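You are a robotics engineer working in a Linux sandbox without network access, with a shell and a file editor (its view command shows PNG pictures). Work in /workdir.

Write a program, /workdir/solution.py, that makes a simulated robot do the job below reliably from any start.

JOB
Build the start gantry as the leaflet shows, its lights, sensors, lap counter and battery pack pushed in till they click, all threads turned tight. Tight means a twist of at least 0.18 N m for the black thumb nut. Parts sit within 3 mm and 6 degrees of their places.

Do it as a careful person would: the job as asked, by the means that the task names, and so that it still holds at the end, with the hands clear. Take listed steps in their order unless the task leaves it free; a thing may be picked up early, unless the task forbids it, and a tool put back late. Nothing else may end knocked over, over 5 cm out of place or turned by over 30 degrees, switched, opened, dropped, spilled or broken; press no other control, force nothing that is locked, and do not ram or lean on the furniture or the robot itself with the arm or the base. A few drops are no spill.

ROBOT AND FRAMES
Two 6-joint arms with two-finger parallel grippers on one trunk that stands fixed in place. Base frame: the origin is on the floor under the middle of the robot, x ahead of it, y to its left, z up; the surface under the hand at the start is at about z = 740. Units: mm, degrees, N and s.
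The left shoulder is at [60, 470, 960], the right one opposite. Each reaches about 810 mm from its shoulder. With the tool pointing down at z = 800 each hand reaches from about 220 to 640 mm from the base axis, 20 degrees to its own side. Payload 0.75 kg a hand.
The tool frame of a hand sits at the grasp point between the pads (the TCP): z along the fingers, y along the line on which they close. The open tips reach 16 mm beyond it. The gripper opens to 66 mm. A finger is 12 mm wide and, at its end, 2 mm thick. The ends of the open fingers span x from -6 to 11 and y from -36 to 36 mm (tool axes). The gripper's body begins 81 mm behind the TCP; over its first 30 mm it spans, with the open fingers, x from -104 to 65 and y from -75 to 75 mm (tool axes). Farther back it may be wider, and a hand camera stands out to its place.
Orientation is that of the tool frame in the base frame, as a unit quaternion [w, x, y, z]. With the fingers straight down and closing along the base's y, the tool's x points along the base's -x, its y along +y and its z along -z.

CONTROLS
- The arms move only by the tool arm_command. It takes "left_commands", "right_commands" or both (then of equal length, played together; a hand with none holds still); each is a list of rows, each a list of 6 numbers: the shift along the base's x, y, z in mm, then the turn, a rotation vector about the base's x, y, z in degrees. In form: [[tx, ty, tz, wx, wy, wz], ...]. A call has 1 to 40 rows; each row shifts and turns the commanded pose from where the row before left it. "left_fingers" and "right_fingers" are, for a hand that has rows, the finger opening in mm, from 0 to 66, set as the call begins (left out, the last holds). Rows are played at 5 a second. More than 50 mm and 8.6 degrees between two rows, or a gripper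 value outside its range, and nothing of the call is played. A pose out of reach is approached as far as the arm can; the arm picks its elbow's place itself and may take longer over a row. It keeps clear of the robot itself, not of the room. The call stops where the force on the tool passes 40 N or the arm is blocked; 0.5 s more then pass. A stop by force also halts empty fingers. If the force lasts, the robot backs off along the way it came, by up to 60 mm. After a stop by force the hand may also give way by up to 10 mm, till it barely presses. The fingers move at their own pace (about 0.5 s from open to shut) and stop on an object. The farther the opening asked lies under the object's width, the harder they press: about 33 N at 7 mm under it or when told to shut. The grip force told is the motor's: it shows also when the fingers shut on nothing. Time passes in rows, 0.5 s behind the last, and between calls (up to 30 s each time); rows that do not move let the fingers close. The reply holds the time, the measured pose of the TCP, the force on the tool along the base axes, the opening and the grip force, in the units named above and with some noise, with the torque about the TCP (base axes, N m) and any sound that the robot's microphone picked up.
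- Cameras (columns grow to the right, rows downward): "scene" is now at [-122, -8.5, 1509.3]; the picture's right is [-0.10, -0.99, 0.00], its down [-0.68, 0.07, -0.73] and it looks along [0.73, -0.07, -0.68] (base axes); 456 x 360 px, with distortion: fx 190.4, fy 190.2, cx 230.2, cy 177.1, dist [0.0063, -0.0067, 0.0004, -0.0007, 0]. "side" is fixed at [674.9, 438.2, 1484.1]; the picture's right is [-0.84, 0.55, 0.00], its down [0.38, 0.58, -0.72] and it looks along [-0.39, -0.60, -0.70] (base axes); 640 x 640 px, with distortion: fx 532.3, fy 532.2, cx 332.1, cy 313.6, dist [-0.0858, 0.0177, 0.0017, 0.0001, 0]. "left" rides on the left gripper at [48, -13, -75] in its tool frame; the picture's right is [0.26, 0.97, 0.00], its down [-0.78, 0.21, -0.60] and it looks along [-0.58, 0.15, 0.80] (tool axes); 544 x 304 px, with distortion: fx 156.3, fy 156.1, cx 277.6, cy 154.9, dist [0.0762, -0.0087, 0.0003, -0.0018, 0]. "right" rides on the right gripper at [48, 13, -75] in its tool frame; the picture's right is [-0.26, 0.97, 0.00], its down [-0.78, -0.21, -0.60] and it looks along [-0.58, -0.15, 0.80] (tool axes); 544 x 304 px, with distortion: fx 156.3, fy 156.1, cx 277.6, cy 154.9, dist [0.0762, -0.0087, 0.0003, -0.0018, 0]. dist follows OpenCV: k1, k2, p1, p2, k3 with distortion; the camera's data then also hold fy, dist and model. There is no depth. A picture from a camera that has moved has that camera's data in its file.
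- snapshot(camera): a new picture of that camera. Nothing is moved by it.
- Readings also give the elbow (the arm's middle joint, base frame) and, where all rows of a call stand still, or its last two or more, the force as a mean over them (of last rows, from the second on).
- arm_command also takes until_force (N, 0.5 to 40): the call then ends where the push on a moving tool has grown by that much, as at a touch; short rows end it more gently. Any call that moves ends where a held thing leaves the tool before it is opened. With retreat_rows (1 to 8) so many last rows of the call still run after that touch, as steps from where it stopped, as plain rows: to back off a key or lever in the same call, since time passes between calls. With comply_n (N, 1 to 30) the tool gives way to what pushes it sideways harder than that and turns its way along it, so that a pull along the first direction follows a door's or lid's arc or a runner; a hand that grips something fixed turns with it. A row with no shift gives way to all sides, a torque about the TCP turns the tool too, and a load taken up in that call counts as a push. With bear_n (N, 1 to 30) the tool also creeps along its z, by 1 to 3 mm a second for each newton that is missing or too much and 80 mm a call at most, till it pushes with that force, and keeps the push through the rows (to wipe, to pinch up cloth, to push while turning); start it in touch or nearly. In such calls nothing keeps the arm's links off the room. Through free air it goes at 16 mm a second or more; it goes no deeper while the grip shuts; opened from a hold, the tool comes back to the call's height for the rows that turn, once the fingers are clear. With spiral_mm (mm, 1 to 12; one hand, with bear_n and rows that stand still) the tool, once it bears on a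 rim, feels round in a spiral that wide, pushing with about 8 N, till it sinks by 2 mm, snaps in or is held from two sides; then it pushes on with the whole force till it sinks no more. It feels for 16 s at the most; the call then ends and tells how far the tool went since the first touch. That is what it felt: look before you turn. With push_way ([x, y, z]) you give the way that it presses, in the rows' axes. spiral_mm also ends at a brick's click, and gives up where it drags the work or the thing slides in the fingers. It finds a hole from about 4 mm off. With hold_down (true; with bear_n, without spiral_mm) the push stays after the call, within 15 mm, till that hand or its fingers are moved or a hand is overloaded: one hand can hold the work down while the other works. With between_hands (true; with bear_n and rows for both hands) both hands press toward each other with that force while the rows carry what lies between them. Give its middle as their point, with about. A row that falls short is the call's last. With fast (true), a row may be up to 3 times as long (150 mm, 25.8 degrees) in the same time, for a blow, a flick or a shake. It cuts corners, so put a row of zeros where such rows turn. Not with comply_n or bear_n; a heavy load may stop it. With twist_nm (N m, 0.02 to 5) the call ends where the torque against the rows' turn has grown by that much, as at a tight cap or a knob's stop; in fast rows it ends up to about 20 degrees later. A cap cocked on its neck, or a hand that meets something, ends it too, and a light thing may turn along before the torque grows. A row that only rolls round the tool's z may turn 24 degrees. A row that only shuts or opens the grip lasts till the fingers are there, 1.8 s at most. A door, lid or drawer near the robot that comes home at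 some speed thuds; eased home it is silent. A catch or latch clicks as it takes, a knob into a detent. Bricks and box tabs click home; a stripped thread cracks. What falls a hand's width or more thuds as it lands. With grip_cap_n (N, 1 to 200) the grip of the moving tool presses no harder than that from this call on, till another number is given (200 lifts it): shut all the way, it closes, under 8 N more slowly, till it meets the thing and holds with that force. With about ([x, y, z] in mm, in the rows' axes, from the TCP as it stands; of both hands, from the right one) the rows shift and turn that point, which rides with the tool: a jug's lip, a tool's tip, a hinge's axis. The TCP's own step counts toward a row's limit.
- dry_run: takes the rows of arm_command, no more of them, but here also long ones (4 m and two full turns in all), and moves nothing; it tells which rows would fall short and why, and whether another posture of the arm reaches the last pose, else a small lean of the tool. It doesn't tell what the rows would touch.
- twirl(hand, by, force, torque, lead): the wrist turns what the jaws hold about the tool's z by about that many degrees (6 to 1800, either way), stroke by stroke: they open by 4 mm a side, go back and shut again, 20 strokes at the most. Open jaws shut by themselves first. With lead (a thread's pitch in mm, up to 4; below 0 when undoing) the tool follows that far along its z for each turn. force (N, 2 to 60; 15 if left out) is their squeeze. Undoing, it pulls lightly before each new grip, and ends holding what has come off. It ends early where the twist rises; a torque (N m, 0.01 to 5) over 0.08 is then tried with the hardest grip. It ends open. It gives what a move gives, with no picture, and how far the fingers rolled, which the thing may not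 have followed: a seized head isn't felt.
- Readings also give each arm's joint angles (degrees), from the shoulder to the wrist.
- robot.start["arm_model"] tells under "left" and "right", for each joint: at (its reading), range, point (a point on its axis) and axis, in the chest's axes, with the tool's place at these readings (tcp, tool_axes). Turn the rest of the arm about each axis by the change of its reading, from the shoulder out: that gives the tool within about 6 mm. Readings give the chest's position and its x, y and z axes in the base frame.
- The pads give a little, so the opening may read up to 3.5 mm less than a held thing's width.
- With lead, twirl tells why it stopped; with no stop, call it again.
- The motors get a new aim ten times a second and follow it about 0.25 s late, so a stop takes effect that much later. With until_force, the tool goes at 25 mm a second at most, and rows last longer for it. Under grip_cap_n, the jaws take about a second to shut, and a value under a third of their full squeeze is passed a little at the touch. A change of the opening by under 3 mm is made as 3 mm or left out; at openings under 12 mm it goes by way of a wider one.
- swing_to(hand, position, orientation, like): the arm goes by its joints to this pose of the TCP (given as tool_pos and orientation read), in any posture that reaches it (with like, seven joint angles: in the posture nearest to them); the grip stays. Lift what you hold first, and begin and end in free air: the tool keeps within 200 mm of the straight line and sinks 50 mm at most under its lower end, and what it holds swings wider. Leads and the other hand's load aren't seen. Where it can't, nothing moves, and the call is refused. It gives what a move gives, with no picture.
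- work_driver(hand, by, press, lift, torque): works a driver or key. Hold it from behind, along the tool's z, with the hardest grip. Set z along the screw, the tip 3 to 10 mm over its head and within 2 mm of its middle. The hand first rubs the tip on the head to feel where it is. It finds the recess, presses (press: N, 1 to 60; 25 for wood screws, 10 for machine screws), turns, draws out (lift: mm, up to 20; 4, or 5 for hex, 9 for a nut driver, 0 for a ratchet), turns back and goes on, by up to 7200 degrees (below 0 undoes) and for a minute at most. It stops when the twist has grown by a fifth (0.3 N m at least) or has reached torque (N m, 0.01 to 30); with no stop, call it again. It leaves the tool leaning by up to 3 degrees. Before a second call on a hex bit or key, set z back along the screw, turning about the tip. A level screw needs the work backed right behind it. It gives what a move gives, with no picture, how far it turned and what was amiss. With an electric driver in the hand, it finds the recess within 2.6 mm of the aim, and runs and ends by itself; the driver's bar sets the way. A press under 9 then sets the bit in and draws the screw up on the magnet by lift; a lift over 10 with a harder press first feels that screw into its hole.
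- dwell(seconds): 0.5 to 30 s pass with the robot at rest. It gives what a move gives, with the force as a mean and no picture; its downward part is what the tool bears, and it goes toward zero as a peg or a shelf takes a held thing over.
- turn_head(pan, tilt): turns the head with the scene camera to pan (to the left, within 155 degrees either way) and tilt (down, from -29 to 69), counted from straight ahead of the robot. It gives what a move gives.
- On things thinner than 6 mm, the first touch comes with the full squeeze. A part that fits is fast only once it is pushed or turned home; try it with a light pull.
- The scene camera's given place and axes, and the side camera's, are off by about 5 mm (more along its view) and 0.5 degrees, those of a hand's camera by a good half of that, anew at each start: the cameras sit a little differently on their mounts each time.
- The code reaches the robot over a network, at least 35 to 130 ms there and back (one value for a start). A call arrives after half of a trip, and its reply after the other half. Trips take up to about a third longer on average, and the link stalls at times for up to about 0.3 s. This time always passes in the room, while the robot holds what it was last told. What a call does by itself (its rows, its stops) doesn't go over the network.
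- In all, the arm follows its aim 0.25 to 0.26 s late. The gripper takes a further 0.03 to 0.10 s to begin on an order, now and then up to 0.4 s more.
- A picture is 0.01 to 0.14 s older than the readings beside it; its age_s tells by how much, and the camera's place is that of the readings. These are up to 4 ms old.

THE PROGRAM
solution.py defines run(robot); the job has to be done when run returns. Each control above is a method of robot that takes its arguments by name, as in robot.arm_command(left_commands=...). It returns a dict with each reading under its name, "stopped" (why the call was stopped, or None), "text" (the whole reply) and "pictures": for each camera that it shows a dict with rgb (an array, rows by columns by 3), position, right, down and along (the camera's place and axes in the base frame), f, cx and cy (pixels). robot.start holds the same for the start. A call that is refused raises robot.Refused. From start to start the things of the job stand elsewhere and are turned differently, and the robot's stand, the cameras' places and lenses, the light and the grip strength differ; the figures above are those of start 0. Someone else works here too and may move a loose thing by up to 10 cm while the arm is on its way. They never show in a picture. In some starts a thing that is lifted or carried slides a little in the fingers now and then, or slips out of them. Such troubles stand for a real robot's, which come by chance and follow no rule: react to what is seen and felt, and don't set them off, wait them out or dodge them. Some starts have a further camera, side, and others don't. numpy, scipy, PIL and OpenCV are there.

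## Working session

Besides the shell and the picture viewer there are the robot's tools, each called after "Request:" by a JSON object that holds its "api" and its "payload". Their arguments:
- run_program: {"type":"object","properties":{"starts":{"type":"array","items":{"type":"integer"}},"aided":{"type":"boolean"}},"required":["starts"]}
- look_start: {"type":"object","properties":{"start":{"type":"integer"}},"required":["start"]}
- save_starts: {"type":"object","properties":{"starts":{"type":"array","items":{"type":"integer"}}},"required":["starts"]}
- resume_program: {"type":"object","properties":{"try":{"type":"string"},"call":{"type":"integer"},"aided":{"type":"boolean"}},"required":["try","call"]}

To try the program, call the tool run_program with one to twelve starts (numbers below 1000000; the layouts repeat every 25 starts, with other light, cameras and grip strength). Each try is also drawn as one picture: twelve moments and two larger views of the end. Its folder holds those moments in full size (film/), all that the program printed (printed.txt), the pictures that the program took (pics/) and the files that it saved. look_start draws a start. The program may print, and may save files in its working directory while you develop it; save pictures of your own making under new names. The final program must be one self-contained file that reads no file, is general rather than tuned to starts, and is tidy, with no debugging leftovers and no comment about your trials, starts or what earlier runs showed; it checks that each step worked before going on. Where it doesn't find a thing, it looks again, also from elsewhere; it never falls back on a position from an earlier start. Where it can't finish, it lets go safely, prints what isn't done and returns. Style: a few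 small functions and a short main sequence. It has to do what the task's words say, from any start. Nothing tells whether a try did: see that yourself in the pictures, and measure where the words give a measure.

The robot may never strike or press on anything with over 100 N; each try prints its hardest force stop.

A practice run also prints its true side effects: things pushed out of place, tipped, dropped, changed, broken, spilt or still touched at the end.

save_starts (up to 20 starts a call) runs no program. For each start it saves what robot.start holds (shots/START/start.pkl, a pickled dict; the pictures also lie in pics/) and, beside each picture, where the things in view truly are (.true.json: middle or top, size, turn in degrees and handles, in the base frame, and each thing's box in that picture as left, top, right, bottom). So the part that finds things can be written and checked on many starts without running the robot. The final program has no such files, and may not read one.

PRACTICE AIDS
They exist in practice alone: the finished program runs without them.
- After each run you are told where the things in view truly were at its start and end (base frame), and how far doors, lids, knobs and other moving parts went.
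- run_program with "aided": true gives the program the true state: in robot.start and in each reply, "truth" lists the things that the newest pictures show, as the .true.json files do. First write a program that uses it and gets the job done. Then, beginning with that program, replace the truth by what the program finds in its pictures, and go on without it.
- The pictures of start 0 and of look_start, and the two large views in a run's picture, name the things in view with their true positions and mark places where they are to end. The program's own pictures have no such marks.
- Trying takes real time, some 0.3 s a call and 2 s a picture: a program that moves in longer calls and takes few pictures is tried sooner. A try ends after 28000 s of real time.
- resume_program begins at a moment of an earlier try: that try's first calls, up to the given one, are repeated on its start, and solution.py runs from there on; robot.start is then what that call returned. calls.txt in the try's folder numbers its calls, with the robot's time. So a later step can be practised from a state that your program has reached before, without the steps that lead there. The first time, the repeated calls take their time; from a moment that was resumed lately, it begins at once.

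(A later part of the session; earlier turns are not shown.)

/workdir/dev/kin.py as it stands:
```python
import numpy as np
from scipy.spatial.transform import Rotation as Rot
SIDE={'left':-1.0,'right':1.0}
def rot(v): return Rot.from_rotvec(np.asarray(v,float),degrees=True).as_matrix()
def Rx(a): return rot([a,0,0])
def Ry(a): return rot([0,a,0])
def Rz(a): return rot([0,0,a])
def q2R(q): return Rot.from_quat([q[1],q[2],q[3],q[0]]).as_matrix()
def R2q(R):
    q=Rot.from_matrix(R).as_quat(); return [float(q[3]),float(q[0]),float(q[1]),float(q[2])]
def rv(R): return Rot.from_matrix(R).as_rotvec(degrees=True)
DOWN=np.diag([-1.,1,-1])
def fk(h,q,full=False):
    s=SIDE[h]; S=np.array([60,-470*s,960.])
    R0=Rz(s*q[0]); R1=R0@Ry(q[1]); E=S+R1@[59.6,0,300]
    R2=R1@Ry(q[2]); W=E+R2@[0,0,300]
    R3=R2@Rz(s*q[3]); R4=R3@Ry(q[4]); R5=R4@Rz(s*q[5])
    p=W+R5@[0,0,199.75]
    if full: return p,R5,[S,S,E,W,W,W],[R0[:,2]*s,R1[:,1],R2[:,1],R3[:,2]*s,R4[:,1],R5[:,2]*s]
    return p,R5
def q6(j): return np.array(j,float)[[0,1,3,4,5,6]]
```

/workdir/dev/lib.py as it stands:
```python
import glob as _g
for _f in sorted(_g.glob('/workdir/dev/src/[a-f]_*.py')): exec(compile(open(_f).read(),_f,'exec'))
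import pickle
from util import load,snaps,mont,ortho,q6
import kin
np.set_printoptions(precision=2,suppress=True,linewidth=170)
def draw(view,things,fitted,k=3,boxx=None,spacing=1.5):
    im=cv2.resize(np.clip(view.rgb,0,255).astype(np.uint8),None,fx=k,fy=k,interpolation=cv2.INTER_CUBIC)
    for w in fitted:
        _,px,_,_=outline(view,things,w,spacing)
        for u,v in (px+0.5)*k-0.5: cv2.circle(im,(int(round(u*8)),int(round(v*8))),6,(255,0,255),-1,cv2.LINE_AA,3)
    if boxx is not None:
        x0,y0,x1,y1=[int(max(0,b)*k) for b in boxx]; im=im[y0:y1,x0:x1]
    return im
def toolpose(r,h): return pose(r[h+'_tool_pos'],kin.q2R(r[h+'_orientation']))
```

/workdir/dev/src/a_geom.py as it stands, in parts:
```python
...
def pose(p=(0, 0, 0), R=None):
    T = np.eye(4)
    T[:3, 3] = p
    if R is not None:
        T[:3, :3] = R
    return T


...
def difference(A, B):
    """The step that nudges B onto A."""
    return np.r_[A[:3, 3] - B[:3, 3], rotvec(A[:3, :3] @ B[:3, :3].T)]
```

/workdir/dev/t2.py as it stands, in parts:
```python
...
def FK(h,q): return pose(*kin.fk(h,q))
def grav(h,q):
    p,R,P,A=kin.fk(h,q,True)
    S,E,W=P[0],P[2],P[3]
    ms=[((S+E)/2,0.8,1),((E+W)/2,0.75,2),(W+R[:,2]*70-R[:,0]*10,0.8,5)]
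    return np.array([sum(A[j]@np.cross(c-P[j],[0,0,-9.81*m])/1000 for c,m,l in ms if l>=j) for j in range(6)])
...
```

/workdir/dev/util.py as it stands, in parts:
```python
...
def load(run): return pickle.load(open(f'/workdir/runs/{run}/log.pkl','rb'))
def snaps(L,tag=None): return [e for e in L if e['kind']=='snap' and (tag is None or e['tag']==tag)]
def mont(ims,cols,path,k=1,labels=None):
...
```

View /workdir/v/a.png

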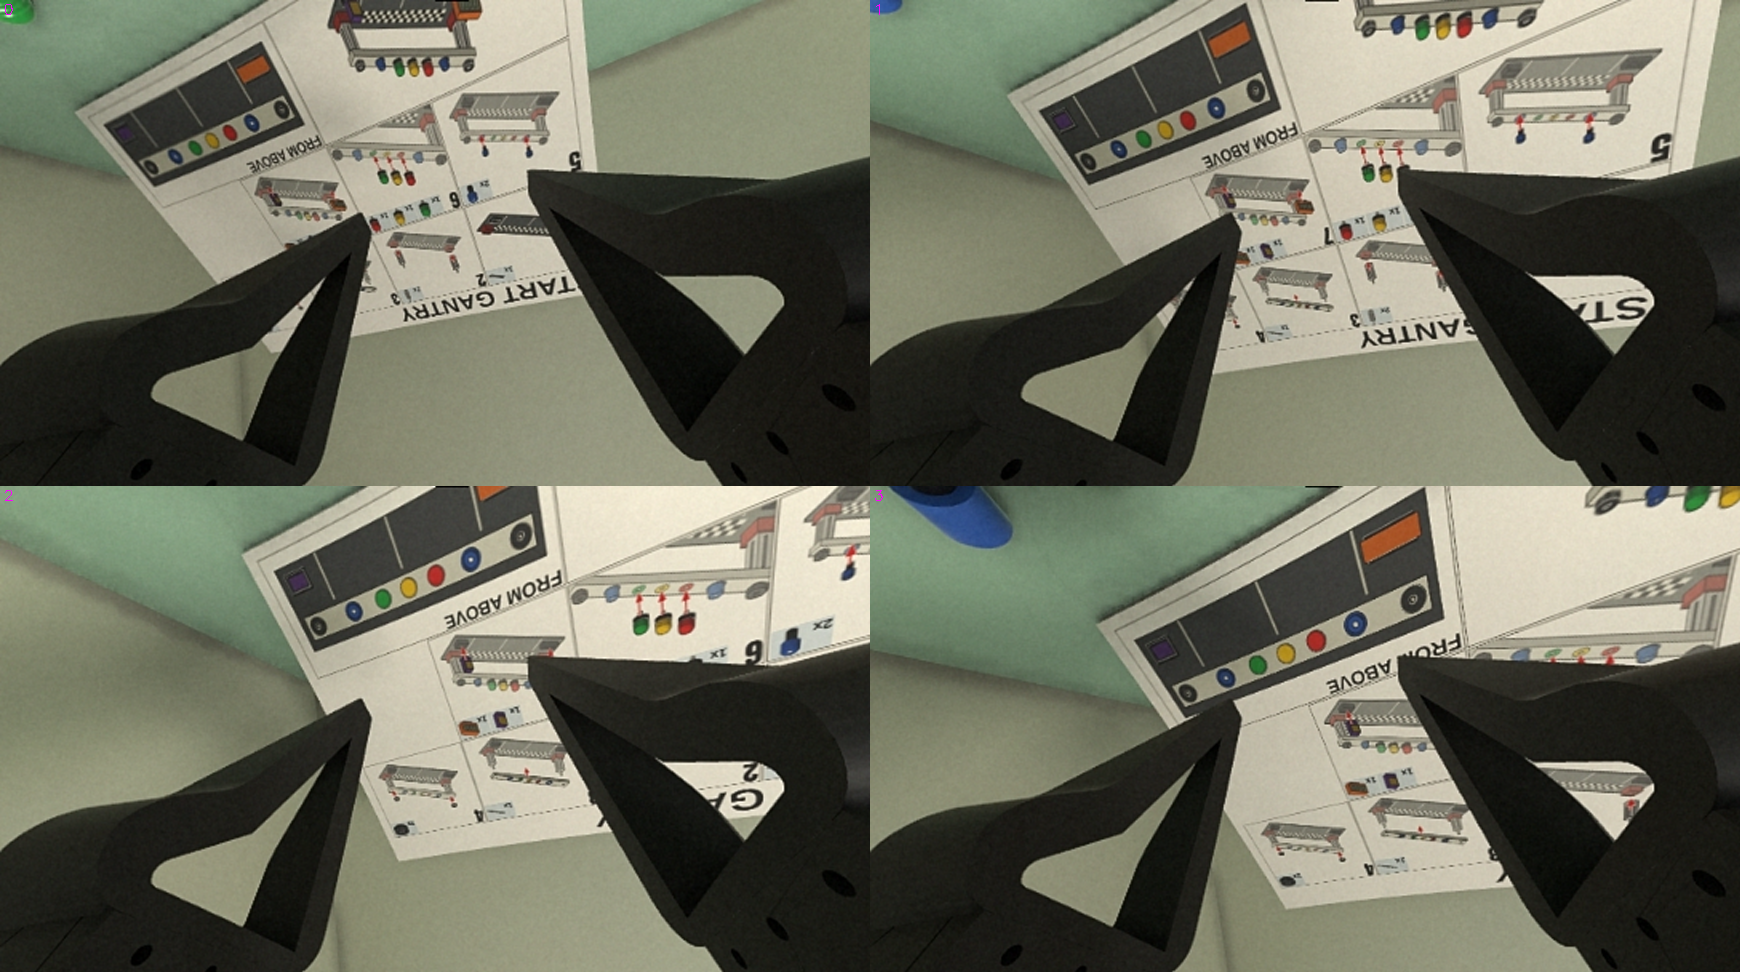

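View /workdir/v/b.png

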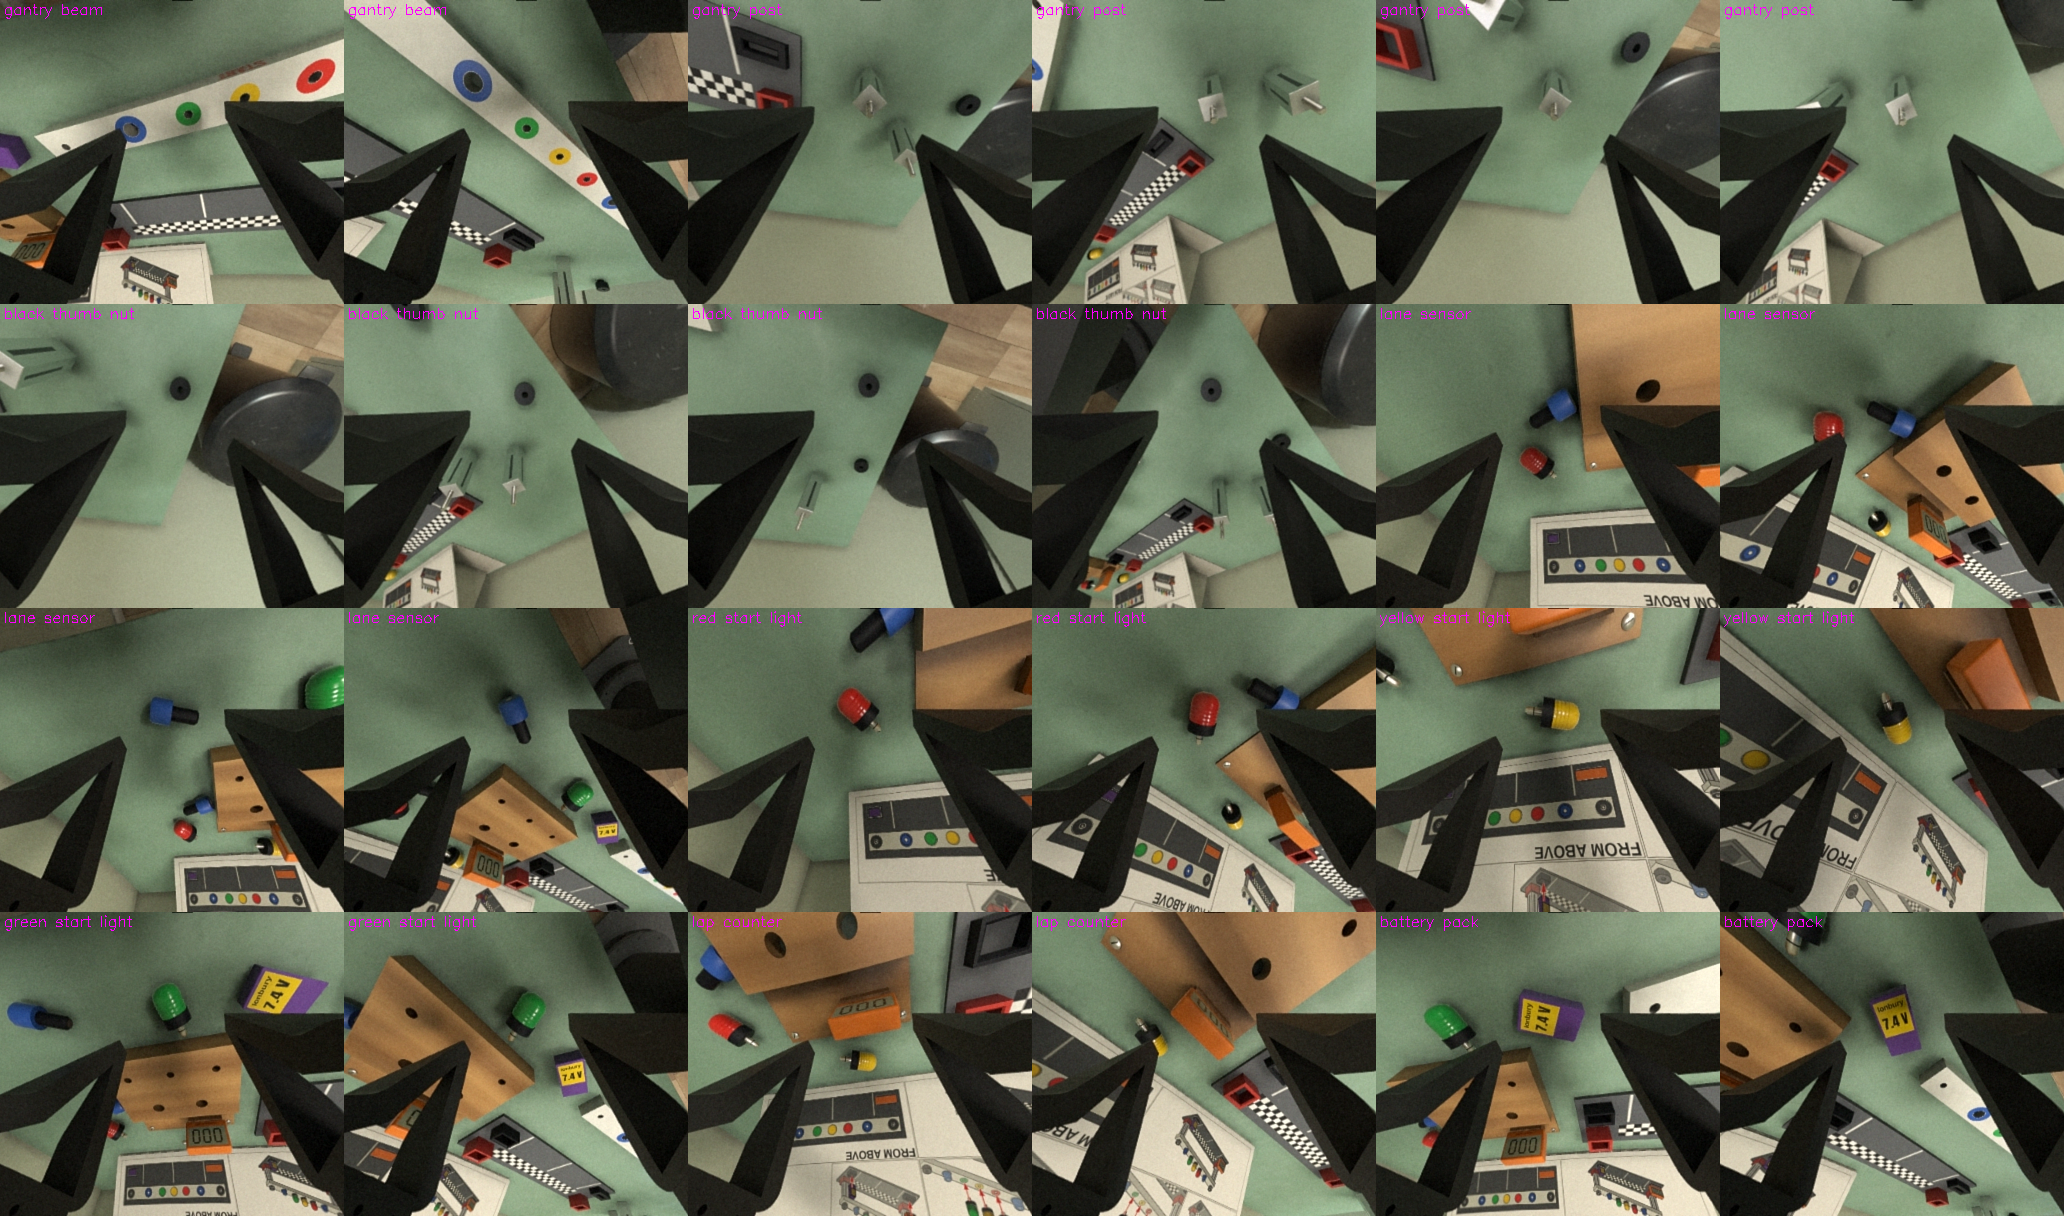

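```bash
cd /workdir/dev; cat > t4.py <<'E'
from lib import *
from t2 import FK,grav
def ik(h,T,q0): return least_squares(lambda q:difference(FK(h,q),T)*[1,1,1,5,5,5],q0).x
def jac(h,q):
    p,R,P,A=kin.fk(h,q,True)
    return np.array([np.r_[np.cross(a,p-o)/1000,a] for o,a in zip(P,A)]).T
import matplotlib
E
python -c "import matplotlib" 2>&1; cat > t4.py <<'E'
from lib import *
from t2 import FK,grav
def ik(h,T,q0): return least_squares(lambda q:difference(FK(h,q),T)*[1,1,1,5,5,5],q0).x
def jac(h,q):
    p,R,P,A=kin.fk(h,q,True)
    return np.array([np.r_[np.cross(a,p-o)/1000,a] for o,a in zip(P,A)]).T
if __name__=='__main__':
 for run in('006_start1','005_start1','005_start2','005_start14'):
  for h in('left','right'):
    D=[];prev=None
    for e in load(run):
        if e['kind']!='go' or e['h']!=h: continue
        r=e['r'];q=q6(r[h+'_joint angles']);qc=ik(h,pose(*e['cmd'][h]),q)
        tau=jac(h,q).T@np.r_[r[h+'_force'],r[h+'_moment']]
        if prev is not None and np.abs(qc-q).max()<4 and q[2]>15: D.append((qc-q,q-prev,grav(h,q),tau))
        prev=q
    if len(D)<12: continue
    D=np.array(D);print(run,h,len(D))
    for j in range(6):
        e,dq,g,tau=D[:,:,j].T;m=np.abs(dq)>0.15
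        if m.sum()<6: continue
        A=np.c_[np.sign(dq),g,np.ones(len(g))][m];c=np.linalg.lstsq(A,e[m],rcond=1e-3)[0]
        B=np.c_[tau,g,np.ones(len(g))];c2=np.linalg.lstsq(B,e,rcond=1e-3)[0]
        print('  j',j,'n',m.sum(),'d,g,c',c.round(3),'res %.3f'%np.std(A@c-e[m]),'| tau,g,c',c2.round(3),'res %.3f'%np.std(B@c2-e),'g range',g.min().round(2),g.max().round(2))
E
python t4.py | tail -60
```

```text
Traceback (most recent call last):
  File "<string>", line 1, in <module>
    import matplotlib
ModuleNotFoundError: No module named 'matplotlib'
left [ 48.12 -12.35 -74.52] [-31.13 -23.98  72.42] [0.71 0.9  0.24 0.05 0.06 0.06]
right [ 47.72  12.93 -74.81] [-25.67 -33.36 100.78] [1.07 0.73 0.37 0.06 0.06 0.06]
006_start1 right 91
  j 0 n 17 d,g,c [0.11 0.   0.  ] res 0.088 | tau,g,c [-0.07  0.    0.03] res 0.140 g range 0.0 0.0
  j 1 n 15 d,g,c [ 0.86  0.14 -1.21] res 0.104 | tau,g,c [ -0.01   1.47 -10.82] res 0.587 g range 7.21 7.71
  j 2 n 50 d,g,c [ 0.48 -1.78  5.05] res 0.155 | tau,g,c [-0.19  1.73 -6.77] res 0.193 g range 3.33 3.42
  j 3 n 10 d,g,c [ 0.17  2.21 -0.22] res 0.132 | tau,g,c [-0.02 -2.19 -0.07] res 0.106 g range -0.0 0.04
  j 4 n 43 d,g,c [ 0.25 -0.35  0.46] res 0.157 | tau,g,c [ 0.13 -2.1   0.61] res 0.195 g range 0.04 0.08
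  j 5 n 17 d,g,c [ 0.12 18.88  0.06] res 0.113 | tau,g,c [-2.92  9.04  0.12] res 0.152 g range -0.0 0.0
005_start1 left 40
  j 0 n 24 d,g,c [0.05 0.   0.37] res 0.278 | tau,g,c [0.28 0.   0.37] res 0.247 g range 0.0 0.0
  j 1 n 29 d,g,c [ 0.8  -0.2   1.44] res 0.277 | tau,g,c [-0.48 -0.05  0.63] res 0.705 g range 3.08 8.54
  j 2 n 34 d,g,c [ 0.26 -0.95  2.61] res 0.512 | tau,g,c [-0.13 -1.1   3.13] res 0.507 g range 2.85 3.58
  j 3 n 25 d,g,c [ 0.18  9.69 -1.31] res 0.624 | tau,g,c [-0.22  8.29 -1.2 ] res 0.537 g range -0.05 0.14
  j 4 n 37 d,g,c [ 0.05  4.2  -0.59] res 0.614 | tau,g,c [ 0.17  5.32 -0.77] res 0.625 g range 0.04 0.3
  j 5 n 31 d,g,c [ -0.18 -46.72   0.83] res 0.470 | tau,g,c [ -0.34 -52.45   0.83] res 0.497 g range -0.02 0.02
005_start1 right 56
  j 0 n 38 d,g,c [-0.15  0.    0.11] res 0.369 | tau,g,c [-0.22  0.    0.19] res 0.388 g range 0.0 0.0
  j 1 n 46 d,g,c [ 0.79 -0.29  1.71] res 0.244 | tau,g,c [-0.56 -0.04  0.69] res 0.581 g range 1.84 7.28
  j 2 n 50 d,g,c [ 0.52  0.34 -1.76] res 0.369 | tau,g,c [-0.26 -0.06 -0.51] res 0.315 g range 1.71 3.47
  j 3 n 41 d,g,c [-0.07 16.11 -0.45] res 0.384 | tau,g,c [-0.54 16.15 -0.42] res 0.335 g range -0.07 0.1
  j 4 n 51 d,g,c [ 0.17  2.41 -0.17] res 0.450 | tau,g,c [ 0.25  1.93 -0.14] res 0.402 g range 0.02 0.32
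  j 5 n 44 d,g,c [ -0.34 -60.46   0.48] res 0.600 | tau,g,c [ -0.85 -68.47   0.54] res 0.672 g range -0.0 0.02
005_start2 left 40
  j 0 n 26 d,g,c [-0.    0.    0.35] res 0.294 | tau,g,c [0.27 0.   0.45] res 0.379 g range 0.0 0.0
  j 1 n 32 d,g,c [ 0.82 -0.22  1.91] res 0.354 | tau,g,c [-0.46  0.03  0.49] res 0.734 g range 3.39 8.51
  j 2 n 35 d,g,c [ 0.32 -0.81  1.72] res 0.627 | tau,g,c [-0.2  -1.01  2.52] res 0.627 g range 2.88 3.59
  j 3 n 27 d,g,c [ 0.21  8.47 -1.18] res 0.621 | tau,g,c [-0.29  6.78 -1.06] res 0.560 g range -0.05 0.14
  j 4 n 35 d,g,c [ 0.11  1.88 -0.22] res 0.648 | tau,g,c [ 0.23  3.78 -0.57] res 0.669 g range 0.05 0.3
  j 5 n 28 d,g,c [ -0.14 -43.96   0.7 ] res 0.530 | tau,g,c [  1.5  -45.43   0.74] res 0.578 g range -0.02 0.02
005_start2 right 56
  j 0 n 40 d,g,c [-0.14  0.    0.15] res 0.321 | tau,g,c [-0.05  0.    0.18] res 0.356 g range 0.0 0.0
  j 1 n 47 d,g,c [ 0.7  -0.23  1.22] res 0.367 | tau,g,c [-0.7  -0.02  0.39] res 0.556 g range 2.39 7.28
  j 2 n 47 d,g,c [ 0.34  0.14 -0.96] res 0.419 | tau,g,c [-0.21 -0.06 -0.32] res 0.403 g range 1.92 3.48
  j 3 n 41 d,g,c [-0.08 15.21 -0.16] res 0.335 | tau,g,c [ 0.3  15.6  -0.15] res 0.298 g range -0.07 0.11
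  j 4 n 52 d,g,c [ 0.14  1.74 -0.13] res 0.461 | tau,g,c [ 0.14  1.24 -0.08] res 0.452 g range 0.02 0.32
  j 5 n 48 d,g,c [ -0.39 -37.21   0.29] res 0.665 | tau,g,c [  0.05 -41.98   0.26] res 0.737 g range -0.01 0.02
005_start14 left 19
  j 0 n 17 d,g,c [0.01 0.   0.29] res 0.218 | tau,g,c [0.14 0.   0.28] res 0.228 g range 0.0 0.0
  j 1 n 19 d,g,c [ 0.77 -0.2   1.87] res 0.699 | tau,g,c [ 0.69 -0.11  0.81] res 0.773 g range 3.39 8.8
  j 2 n 19 d,g,c [ 0.38 -7.55 25.15] res 0.888 | tau,g,c [-0.13 -7.85 26.22] res 0.873 g range 3.35 3.67
  j 3 n 16 d,g,c [ 0.39 14.71 -1.55] res 0.510 | tau,g,c [-0.68  8.98 -1.24] res 0.550 g range -0.04 0.14
  j 4 n 18 d,g,c [0.27 2.18 0.07] res 0.794 | tau,g,c [0.1  1.38 0.15] res 0.806 g range 0.06 0.28
  j 5 n 17 d,g,c [ -0.02 -40.47   1.03] res 0.453 | tau,g,c [  7.53 -51.35   1.06] res 0.373 g range -0.01 0.02
005_start14 right 56
  j 0 n 32 d,g,c [-0.01  0.    0.1 ] res 0.232 | tau,g,c [-0.12  0.    0.13] res 0.224 g range 0.0 0.0
  j 1 n 49 d,g,c [ 0.84 -0.17  0.9 ] res 0.271 | tau,g,c [-0.66  0.11 -0.48] res 0.667 g range 3.24 7.69
  j 2 n 47 d,g,c [ 0.32 -0.22  0.09] res 0.465 | tau,g,c [-0.23 -0.09 -0.13] res 0.442 g range 1.96 3.5
  j 3 n 37 d,g,c [ 0.08 18.37 -0.45] res 0.528 | tau,g,c [ 0.3  14.93 -0.38] res 0.475 g range -0.1 0.09
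  j 4 n 49 d,g,c [ 0.08  1.51 -0.1 ] res 0.528 | tau,g,c [ 0.23  2.72 -0.28] res 0.503 g range 0.02 0.31
  j 5 n 44 d,g,c [ -0.19 -69.06   0.56] res 0.628 | tau,g,c [ -2.15 -78.89   0.61] res 0.598 g range -0.02 0.03
```

```bash
cd /workdir/dev; sed -i 's/^    print(h,M\[h\].*$//' t2.py; cat > t5.py <<'E'
from t4 import *
for run in('006_start1','005_start1','005_start2','005_start14'):
  for h in('left','right'):
    D=[];prev=None
    for e in load(run):
        if e['kind']!='go' or e['h']!=h: continue
        r=e['r'];q=q6(r[h+'_joint angles']);C=pose(*e['cmd'][h]);qc=ik(h,C,q)
        if np.linalg.norm(C[:3,3]-200*C[:3,2]-[60,-470*kin.SIDE[h],960])>600: break
        J=jac(h,q);tau=J.T@np.r_[r[h+'_force'],r[h+'_moment']]
        Ji=np.linalg.inv(J*np.array([17.453]*3+[1]*3)[:,None])@np.block([[np.eye(3),np.zeros((3,3))],[np.zeros((3,3)),C[:3,:3]]])
        if prev is not None: D.append((qc-q,q-prev,grav(h,q),tau,Ji))
        prev=q
    if len(D)<12: continue
    e,dq,g,tau,Ji=[np.array([d[i] for d in D]) for i in range(5)]
    m=np.abs(dq)>0.25
    f=lambda x:np.r_[((e+Ji@x[:6]-np.sign(dq)*x[6:12]-g*x[12:18])*m).ravel(),x[:6]*[.02,.02,.02,.1,.1,.1],x[12:18]*0.1,x[6:12]*.01]
    r=least_squares(f,np.zeros(18),loss='soft_l1',f_scale=0.1);R=r.fun[:e.size].reshape(e.shape)
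    print(run,h,len(D),'off',r.x[:6],'d',r.x[6:12],'g',r.x[12:],'res',np.sqrt((R**2).sum(0)/m.sum(0)))
    ee=e+Ji@r.x[:6]-g*r.x[12:]
    print('    tau per deg',(tau*ee).sum(0)/(ee*ee).sum(0),'corr',[round(np.corrcoef(tau[:,j],ee[:,j])[0,1],2) for j in range(6)])
E
python t5.py | tail -60
```

```text
006_start1 right 91 off [-2.57 -1.33 -2.32 -0.16  0.26  0.01] d [0.07 0.83 0.51 0.13 0.25 0.08] g [ 0.   -0.07 -0.01  0.13 -0.13  0.04] res [0.1  0.12 0.16 0.14 0.17 0.13]
    tau per deg [-0.24  0.06 -4.4   0.11  3.29 -0.05] corr [np.float64(-0.12), np.float64(-0.01), np.float64(-0.9), np.float64(-0.02), np.float64(0.66), np.float64(-0.44)]
005_start1 left 40 off [ 0.83 -0.88  7.98  1.1  -0.88 -0.12] d [0.05 0.79 0.52 0.05 0.3  0.12] g [-0.   -0.14 -0.2  -0.52  0.19  0.31] res [0.18 0.25 0.28 0.16 0.24 0.28]
    tau per deg [ 0.1  -0.2  -2.36 -0.05  1.24 -0.01] corr [np.float64(0.17), np.float64(-0.21), np.float64(-0.69), np.float64(-0.05), np.float64(0.37), np.float64(-0.07)]
005_start1 right 56 off [ 0.87  0.27  4.76 -0.31 -0.97 -0.08] d [0.06 0.67 0.48 0.09 0.2  0.11] g [ 0.   -0.13 -0.2  -0.96 -0.9   0.01] res [0.14 0.24 0.27 0.21 0.22 0.29]
    tau per deg [-0.12 -0.55 -2.96 -0.06  1.5  -0.02] corr [np.float64(-0.11), np.float64(-0.52), np.float64(-0.85), np.float64(0.02), np.float64(0.46), np.float64(-0.13)]
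005_start2 left 40 off [-0.25  0.67  8.29  1.09 -0.71 -0.26] d [0.08 0.73 0.48 0.11 0.27 0.16] g [ 0.   -0.13 -0.17  0.24 -0.23  0.06] res [0.15 0.28 0.52 0.18 0.35 0.24]
    tau per deg [ 0.12 -0.22 -2.11 -0.14  1.48 -0.01] corr [np.float64(0.08), np.float64(-0.18), np.float64(-0.72), np.float64(-0.22), np.float64(0.48), np.float64(-0.08)]
005_start2 right 56 off [ 1.21 -0.57  4.13 -0.07 -0.87 -0.03] d [-0.02  0.68  0.31 -0.03  0.17 -0.04] g [ 0.   -0.14 -0.15 -0.15 -0.66  0.56] res [0.2  0.34 0.31 0.25 0.27 0.34]
    tau per deg [ 0.03 -0.55 -2.41 -0.03  0.37  0.01] corr [np.float64(0.02), np.float64(-0.58), np.float64(-0.7), np.float64(-0.04), np.float64(0.13), np.float64(0.14)]
005_start14 left 19 off [-0.42  1.    9.68  1.22 -0.78  0.08] d [0.14 0.88 0.5  0.18 0.22 0.18] g [ 0.   -0.16 -0.08 -0.13 -0.98  0.11] res [0.12 0.46 0.24 0.11 0.18 0.14]
    tau per deg [-0.17  0.83 -5.24 -0.12  4.36  0.05] corr [np.float64(-0.13), np.float64(0.76), np.float64(-0.94), np.float64(-0.31), np.float64(0.52), np.float64(0.31)]
005_start14 right 56 off [ 0.84  0.29  5.41 -0.42 -0.97  0.05] d [0.14 0.8  0.48 0.04 0.23 0.18] g [-0.   -0.16 -0.11 -0.69 -0.81  0.15] res [0.14 0.19 0.22 0.18 0.2  0.28]
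    tau per deg [-0.38 -0.5  -3.45  0.04  1.65 -0.05] corr [np.float64(-0.36), np.float64(-0.47), np.float64(-0.9), np.float64(0.07), np.float64(0.43), np.float64(-0.51)]
```

```bash
cd /workdir/dev; cat e3.py; cat > t6.py <<'E'
from t4 import *
h='right';prev=None
for e in load('006_start1')[:62]:
    if e['kind']!='go' or e['h']!=h: print(e['kind']);continue
    r=e['r'];q=q6(r[h+'_joint angles']);C=pose(*e['cmd'][h]);qc=ik(h,C,q)
    T=toolpose(r,h)
    J=jac(h,q);tau=J.T@np.r_[r[h+'_force'],r[h+'_moment']]
    print('%.1f'%r['t'],C[:3,3].round(0),'e',qc-q,'tau',tau.round(1))
E
python t6.py
```

```text
def run(robot):
    b=Bot(robot); h='right'
    np.set_printoptions(precision=2,suppress=True,linewidth=170)
    b.go('left',[300,300,1020],DOWN)
    def show(tag,r):
        p,R=b.cmd[h]; print(tag.ljust(10),'cmd',p,'err',np.array(r[h+'_tool_pos'])-p,rv(q2R(r[h+'_orientation'])@R.T),'F',np.array(r[h+'_force']),'q',q6(r[h+'_joint angles']),'t',r['t'])
    P=np.array([430.,-150,900])
    show('go',b.go(h,P,Rz(30)@DOWN))
    for i in range(3): show('zero',b.go(h,P))
    show('dwell',robot.dwell(seconds=3))
    for ax in range(3):
        e=np.eye(3)[ax]
        for s in [1]*6+[-1]*10+[1]*4:
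            P=P+e*s*1.5; show('ax%d'%ax,b.go(h,P))
    R=b.cmd[h][1]
    for s in [1]*4+[-1]*8:
        R=Rx(0.7*s)@R; show('rx',b.go(h,P,R))
    for d in([0,0,30],[0,0,-30],[30,0,0],[-30,0,0],[0,30,0],[0,-30,0],[0,0,30],[0,0,-30]):
        P=P+d; show('big',b.go(h,P)); show('zero',b.go(h,P))
    t=time.time()
    r=robot.swing_to(hand=h,position=[400,-300,950],orientation=R2q(Rz(-60)@DOWN)); print(r['text'],time.time()-t)
    r=robot.swing_to(hand=h,position=[410,-300,950],orientation=R2q(Rz(-60)@DOWN)); print(r['text'],time.time()-t)
    r=robot.swing_to(hand=h,position=[410,-300,950],orientation=R2q(Rz(-60)@DOWN),like=[25,10,0,90,170,-80,-90]); print(r['text'],time.time()-t)
    b.save()
go
4.8 [ 430. -150.  900.] e [ 0.26  0.49 -1.38 -0.1   0.39  0.16] tau [-0.1  1.   2.8  0.   1.9 -0. ]
5.6 [ 430. -150.  900.] e [ 0.26  0.39 -1.18 -0.1   0.39  0.16] tau [0.2 1.1 3.1 0.2 2.  0. ]
6.5 [ 430. -150.  900.] e [ 0.26  0.39 -1.18 -0.1   0.39  0.16] tau [-0.2  0.7  2.6 -0.   1.8  0. ]
7.3 [ 430. -150.  900.] e [ 0.26  0.29 -1.18 -0.1   0.39  0.16] tau [0.3 0.6 2.5 0.2 1.8 0. ]
11.7 [ 432. -150.  900.] e [ 0.14  0.51 -1.26 -0.1   0.55  0.04] tau [-0.4  1.   3.  -0.1  1.8 -0. ]
12.4 [ 433. -150.  900.] e [ 0.03  0.63 -1.45 -0.1   0.71  0.03] tau [0.2 0.6 2.8 0.2 1.7 0. ]
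13.3 [ 434. -150.  900.] e [-0.09  0.66 -1.43 -0.1   0.77 -0.09] tau [-0.4  0.8  2.8 -0.1  1.7  0.1]
14.1 [ 436. -150.  900.] e [-0.    0.69 -1.42 -0.1   0.64 -0.1 ] tau [0.3 0.6 2.6 0.2 1.6 0. ]
14.9 [ 438. -150.  900.] e [-0.11  0.72 -1.51 -0.1   0.8  -0.11] tau [0.  1.6 3.3 0.1 1.7 0. ]
15.7 [ 439. -150.  900.] e [-0.12  0.65 -1.51 -0.1   0.77 -0.12] tau [0.2 0.9 2.8 0.1 1.7 0. ]
16.5 [ 438. -150.  900.] e [-0.01  0.42 -1.01 -0.1   0.4  -0.01] tau [ 0.1 -0.4  0.6  0.1  0.7  0. ]
17.3 [ 436. -150.  900.] e [ 0.1   0.19 -0.62 -0.1   0.24  0.1 ] tau [-0.5 -1.1 -1.4 -0.2 -0.5  0. ]
18.1 [ 434. -150.  900.] e [ 0.11 -0.04 -0.63 -0.1   0.37  0.21] tau [ 0.1 -1.4 -2.3  0.1 -1.   0. ]
18.9 [ 433. -150.  900.] e [ 0.13 -0.27 -0.55 -0.1   0.31  0.23] tau [ 0.  -0.8 -2.3  0.  -1.3  0. ]
19.7 [ 432. -150.  900.] e [ 0.24 -0.49 -0.36 -0.1   0.25  0.24] tau [-0.1 -0.8 -2.5  0.  -1.5 -0. ]
20.6 [ 430. -150.  900.] e [ 0.26 -0.71 -0.38 -0.1   0.19  0.26] tau [-0.2 -0.6 -2.6 -0.  -1.6  0. ]
21.4 [ 428. -150.  900.] e [ 0.17 -0.93 -0.4  -0.1   0.24  0.27] tau [-0.5 -0.1 -2.8 -0.2 -2.  -0. ]
22.2 [ 427. -150.  900.] e [ 0.19 -1.06 -0.43 -0.1   0.18  0.29] tau [ 0.  -0.  -2.8  0.  -2.  -0. ]
23.0 [ 426. -150.  900.] e [ 0.2  -1.07 -0.45 -0.1   0.13  0.3 ] tau [-0.1 -0.  -3.2 -0.  -2.3  0. ]
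23.8 [ 424. -150.  900.] e [ 0.22 -1.09 -0.38 -0.1   0.17  0.32] tau [ 0.  -0.3 -3.3  0.  -2.2 -0. ]
24.6 [ 426. -150.  900.] e [ 0.1  -0.77 -0.75 -0.1   0.33  0.2 ] tau [ 0.3  0.9 -1.1  0.2 -1.2  0. ]
25.4 [ 427. -150.  900.] e [-0.01 -0.56 -1.13 -0.1   0.48  0.09] tau [-0.4  1.1  0.5 -0.1 -0.1  0. ]
26.2 [ 428. -150.  900.] e [-0.13 -0.33 -1.5  -0.1   0.64 -0.03] tau [ 0.3  1.3  1.1  0.1  0.2 -0. ]
27.0 [ 430. -150.  900.] e [-0.14 -0.11 -1.48 -0.1   0.69 -0.14] tau [0.2 1.4 2.  0.2 0.8 0. ]
27.8 [ 430. -148.  900.] e [-0.01  0.08 -1.51 -0.1   0.73 -0.01] tau [0.2 1.4 2.2 0.1 0.9 0. ]
28.6 [ 430. -147.  900.] e [ 0.12  0.27 -1.74 -0.1   0.87  0.12] tau [-0.1  1.   2.2  0.   1.1 -0. ]
29.4 [ 430. -146.  900.] e [ 0.15  0.47 -1.48 -0.1   0.71  0.25] tau [ 0.1  1.4  3.1  0.   1.6 -0.1]
30.2 [ 430. -144.  900.] e [ 0.28  0.67 -1.61 -0.1   0.85  0.28] tau [0.4 1.2 3.1 0.2 1.7 0. ]
31.0 [ 430. -142.  900.] e [ 0.21  0.76 -1.55 -0.1   0.79  0.21] tau [-0.1  1.   3.1 -0.   1.8 -0. ]
31.8 [ 430. -141.  900.] e [ 0.14  0.76 -1.6  -0.1   0.73  0.24] tau [ 0.   1.1  2.8  0.   1.6 -0. ]
32.6 [ 430. -142.  900.] e [ 0.01  0.56 -1.25 -0.1   0.59  0.11] tau [-0.2  0.4  2.  -0.   1.3  0. ]
33.4 [ 430. -144.  900.] e [-0.12  0.37 -0.91 -0.1   0.45 -0.02] tau [ 0.4 -0.6 -0.9  0.2 -0.4  0. ]
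34.2 [ 430. -146.  900.] e [-0.25  0.17 -0.68 -0.1   0.31 -0.15] tau [ 0.2 -1.1 -1.8  0.1 -0.8  0. ]
35.0 [ 430. -147.  900.] e [-0.18 -0.03 -0.44 -0.1   0.27 -0.18] tau [-0.3 -0.9 -2.2 -0.  -1.2  0. ]
35.8 [ 430. -148.  900.] e [-0.11 -0.22 -0.41 -0.1   0.23 -0.11] tau [-0.3 -1.  -2.4 -0.1 -1.2  0. ]
36.6 [ 430. -150.  900.] e [-0.24 -0.41 -0.38 -0.1   0.19 -0.24] tau [-0.  -0.7 -2.5  0.1 -1.6  0. ]
37.4 [ 430. -152.  900.] e [-0.18 -0.6  -0.45 -0.1   0.16 -0.18] tau [ 0.2 -0.3 -2.3  0.1 -1.5  0. ]
38.2 [ 430. -153.  900.] e [-0.21 -0.8  -0.53 -0.1   0.22 -0.21] tau [-0.1 -0.5 -2.8 -0.  -1.8  0. ]
39.0 [ 430. -154.  900.] e [-0.15 -0.99 -0.41 -0.1   0.19 -0.15] tau [ 0.4  0.2 -2.5  0.2 -1.9  0. ]
39.8 [ 430. -156.  900.] e [-0.18 -1.07 -0.38 -0.1   0.16 -0.18] tau [ 0.5  0.1 -3.   0.2 -2.2  0. ]
40.6 [ 430. -154.  900.] e [-0.05 -0.89 -0.71 -0.1   0.29 -0.05] tau [ 0.   1.  -0.5  0.  -0.8  0. ]
41.4 [ 430. -153.  900.] e [ 0.09 -0.6  -1.03 -0.1   0.42  0.09] tau [ 0.2  1.  -0.2  0.1 -0.7 -0. ]
42.2 [ 430. -152.  900.] e [ 0.12 -0.4  -1.25 -0.1   0.46  0.22] tau [-0.3  1.7  1.8 -0.1  0.5 -0. ]
43.1 [ 430. -150.  900.] e [ 0.16 -0.21 -1.38 -0.1   0.59  0.26] tau [0.1 1.5 1.6 0.  0.4 0. ]
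43.9 [ 430. -150.  902.] e [ 0.16 -0.3  -1.42 -0.1   0.63  0.26] tau [-0.3  1.2  1.6 -0.1  0.5  0. ]
44.7 [ 430. -150.  903.] e [ 0.16 -0.39 -1.47 -0.1   0.77  0.26] tau [ 0.2  1.9  2.1  0.1  0.6 -0. ]
45.5 [ 430. -150.  904.] e [ 0.16 -0.48 -1.52 -0.1   0.8   0.26] tau [-0.2  1.3  1.7 -0.1  0.5 -0. ]
46.3 [ 430. -150.  906.] e [ 0.06 -0.57 -1.27 -0.1   0.64  0.16] tau [-0.5  1.5  1.7 -0.2  0.4 -0. ]
47.1 [ 430. -150.  908.] e [ 0.06 -0.56 -1.32 -0.1   0.58  0.16] tau [-0.3  1.3  1.3 -0.1  0.2  0. ]
47.9 [ 430. -150.  909.] e [ 0.06 -0.64 -1.37 -0.1   0.72  0.16] tau [0.2 1.7 1.5 0.1 0.2 0. ]
48.7 [ 430. -150.  908.] e [ 0.06 -0.56 -1.22 -0.1   0.48  0.16] tau [ 0.   0.6  0.3  0.  -0.  -0. ]
49.5 [ 430. -150.  906.] e [ 0.06 -0.47 -1.07 -0.1   0.24  0.16] tau [-0.6  0.8  0.3 -0.2 -0.  -0. ]
50.3 [ 430. -150.  904.] e [ 0.06 -0.38 -0.92 -0.1   0.3   0.16] tau [-0.2 -0.3 -1.5 -0.  -0.9  0. ]
51.1 [ 430. -150.  903.] e [ 0.06 -0.29 -0.77 -0.1   0.27  0.16] tau [-0.1 -0.2 -2.1 -0.  -1.4 -0. ]
51.9 [ 430. -150.  902.] e [ 0.06 -0.2  -0.62 -0.1   0.23  0.16] tau [ 0.2 -0.4 -1.6  0.1 -0.9  0. ]
52.9 [ 430. -150.  900.] e [ 0.06 -0.11 -0.48 -0.1   0.19  0.16] tau [ 0.1 -0.7 -2.1  0.  -1.2  0. ]
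53.6 [ 430. -150.  898.] e [ 0.06 -0.02 -0.44 -0.1   0.16  0.16] tau [ 0.  -0.6 -1.8  0.  -1.   0. ]
54.5 [ 430. -150.  897.] e [ 0.06  0.07 -0.7  -0.1   0.22  0.16] tau [-0.2 -1.  -2.  -0.1 -1.  -0. ]
55.3 [ 430. -150.  896.] e [ 0.06  0.17 -0.56 -0.1   0.19  0.16] tau [-0.  -1.1 -1.7 -0.  -0.7 -0. ]
56.1 [ 430. -150.  894.] e [ 0.06  0.26 -0.62 -0.1   0.26  0.16] tau [-0.  -1.2 -1.5 -0.1 -0.5 -0. ]
56.9 [ 430. -150.  896.] e [ 0.06  0.17 -0.76 -0.1   0.49  0.16] tau [ 0.5 -1.  -1.7  0.2 -0.8 -0. ]
```

```bash
cd /workdir; tail -c 4200 runs/006_start1/printed.txt | cut -c1-900; tail -5 runs/006_start1/calls.txt | cut -c1-300
```

```text
 1.08  0.02] F [-1.3 -1.4 -3.4] q [41.6 30.8 72.7 -2.  79.6 11.9] t 71.0
big        cmd [ 430. -150.  900.] err [ 0.  -0.1  2.9] [ 0.36 -0.18  0.02] F [1.4 1.3 3.7] q [41.6 31.1 75.  -2.  75.4 12.1] t 72.0
zero       cmd [ 430. -150.  900.] err [-0.1 -0.2  2.6] [ 0.36 -0.18  0.02] F [1.1 1.  3.3] q [41.6 31.2 75.1 -2.  75.3 12.1] t 72.9
big        cmd [ 460. -150.  900.] err [-3.8 -0.7 -1.8] [ 0.05  0.09 -0.21] F [-8.1 -6.7 -1.2] q [39.7 35.8 67.8 -2.  78.3 10.2] t 73.9
zero       cmd [ 460. -150.  900.] err [-3.5 -0.5 -1.6] [ 0.05  0.09 -0.21] F [-8.7 -6.6 -0.8] q [39.7 35.9 67.7 -2.  78.4 10.2] t 74.7
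big        cmd [ 430. -150.  900.] err [ -1.9  -1.7 -11.4] [-0.8   1.05  0.13] F [ 8.4  7.1 -0.6] q [41.7 32.7 75.2 -2.  75.3 12. ] t 75.7
zero       cmd [ 430. -150.  900.] err [ -2.3  -2.  -11.9] [-0.81  1.05  0.02] F [ 7.3  6.5 -2.6] q [41.7 32.7 75.4 -2.  75.2 12.1] t 76.5
big        cmd [ 430. -120.  900.] err [-4.  -3.1 -2. ] [-0.06  0.07  0.38] F [-7.4 -8.1 -0.5] q [44.3 35.  69.3 -2.  77.8 14.4] t 77.4
zero       cmd [ 430. -120.  900.] err [-3.5 -2.6 -1.8] [-0.06  0.07  0.27] F [-8.  -8.5 -1.1] q [44.3 35.1 69.  -2.  78.  14.5] t 78.2
big        cmd [ 430. -150.  900.] err [ -2.8  -0.8 -11.2] [-0.8   1.05 -0.12] F [ 8.4  8.1 -1.3] q [41.8 32.7 75.2 -2.  75.3 12.5] t 79.2
zero       cmd [ 430. -150.  900.] err [ -3.   -1.  -11.3] [-0.8   1.05 -0.12] F [ 8.7  8.1 -1.5] q [41.8 32.7 75.3 -2.  75.3 12.5] t 80.0
big        cmd [ 430. -150.  930.] err [ -4.7  -2.9 -16.8] [-1.12  1.32 -0.1 ] F [ 0.   0.4 -4.2] q [41.8 31.  73.2 -2.1 79.4 12.2] t 81.0
zero       cmd [ 430. -150.  930.] err [ -4.6  -2.9 -16.3] [-1.12  1.32 -0.1 ] F [ 0.4 -0.2 -4.9] q [41.8 31.  73.2 -2.1 79.4 12.2] t 81.8
big        cmd [ 430. -150.  900.] err [-2.  -0.1  2.6] [ 0.22 -0.1   0.16] F [2.7 1.3 3.2] q [41.8 31.  75.3 -2.1 75.4 12.2] t 82.8
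zero       cmd [ 430. -150.  900.] err [-2.1 -0.3  2.2] [ 0.22 -0.1   0.16] F [3.3 1.1 1.9] q [41.8 31.  75.4 -2.1 75.3 12.2] t 83.7
t: 85.4
left_tool_pos: [301.5, 300.2, 1026.6]
left_orientation: [-0.001, -0.002, 1.0, -0.006]
left_force: [-0.1, 0.2, -0.5]
left_moment: [-0.02, -0.02, 0.02]
left_grip_width: 66.0
left_grip_force: 0.0
left_joint angles: [34.7, -11.9, 0.0, 109.4, 0.6, 82.1, 34.7]
left_elbow: [56.9, 472.0, 1265.9]
right_tool_pos: [399.5, -299.9, 939.8]
right_orientation: [-0.006, 0.496, 0.868, -0.011]
right_force: [7.5, 3.9, -0.2]
right_moment: [-0.1, 0.03, 0.07]
right_grip_width: 66.0
right_grip_force: 0.0
right_joint angles: [26.7, 8.8, 0.0, 102.2, 0.0, 70.5, 86.0]
right_elbow: [154.0, -423.0, 1247.0]
chest position: [0.1, -0.2, 960.0]
chest axes: [[1.0, 0.0, 0.0], [0.0, 1.0, 0.0], [0.0, 0.0, 1.0]]
head pan, tilt: [-8.6, 47.8] 1.4690697193145752
t: 86.2
left_tool_pos: [301.5, 300.2, 1026.6]
left_orientation: [-0.001, -0.002, 1.0, -0.006]
left_force: [0.8, -0.1, -0.4]
left_moment: [0.04, -0.01, -0.04]
left_grip_width: 66.0
left_grip_force: 0.1
left_joint angles: [34.7, -11.9, 0.0, 109.4, 0.6, 82.1, 34.7]
left_elbow: [56.9, 472.0, 1265.9]
right_tool_pos: [405.6, -300.8, 944.0]
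right_orientation: [-0.004, 0.498, 0.867, -0.008]
right_force: [-7.0, -2.6, -2.3]
right_moment: [0.0, -0.23, 0.0]
right_grip_width: 66.0
right_grip_force: 0.1
right_joint angles: [26.1, 9.1, 0.0, 100.9, 0.0, 70.9, 85.9]
right_elbow: [156.1, -423.0, 1247.3]
chest position: [0.1, -0.2, 960.0]
chest axes: [[1.0, 0.0, 0.0], [0.0, 1.0, 0.0], [0.0, 0.0, 1.0]]
head pan, tilt: [-8.6, 47.8] 2.2525179386138916
t: 87.1
left_tool_pos: [301.5, 300.2, 1026.6]
left_orientation: [-0.001, -0.002, 1.0, -0.006]
left_force: [0.4, -0.4, -0.1]
left_moment: [0.01, 0.0, 0.01]
left_grip_width: 66.0
left_grip_force: 0.0
left_joint angles: [34.7, -11.9, 0.0, 109.4, 0.6, 82.1, 34.7]
left_elbow: [56.9, 472.0, 1265.9]
right_tool_pos: [405.9, -300.7, 944.2]
right_orientation: [-0.004, 0.499, 0.866, -0.008]
right_force: [-6.1, -3.5, -1.4]
right_moment: [0.05, -0.21, 0.01]
right_grip_width: 66.0
right_grip_force: 0.0
right_joint angles: [26.1, 9.2, 0.0, 100.8, 0.0, 71.0, 85.9]
right_elbow: [156.1, -423.0, 1247.3]
chest position: [0.1, -0.2, 960.0]
chest axes: [[1.0, 0.0, 0.0], [0.0, 1.0, 0.0], [0.0, 0.0, 1.0]]
head pan, tilt: [-8.6, 47.8] 3.043609142303467
93 82.8 s arm_command
94 83.7 s arm_command
95 85.4 s swing_to
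96 86.2 s swing_to
97 87.1 s swing_to
```

```bash
cd /workdir/dev; python -c "
from util import *
ims=[]
for r in('005_start1','005_start2','005_start14'):
    S=[e for e in snaps(load(r)) if e['tag']=='gantry post']
    ims+=[e['pic']['rgb'][30:190,200:380] for e in S]
mont(ims,4,'../v/a.png',2.6)
ims=[]
for s in range(25):
    d=pickle.load(open(f'../shots/{s}/start.pkl','rb'));ims.append(d['pictures']['scene']['rgb'])
mont(ims,5,'../v/b.png',0.85)
"
```

```text
(no output)
```

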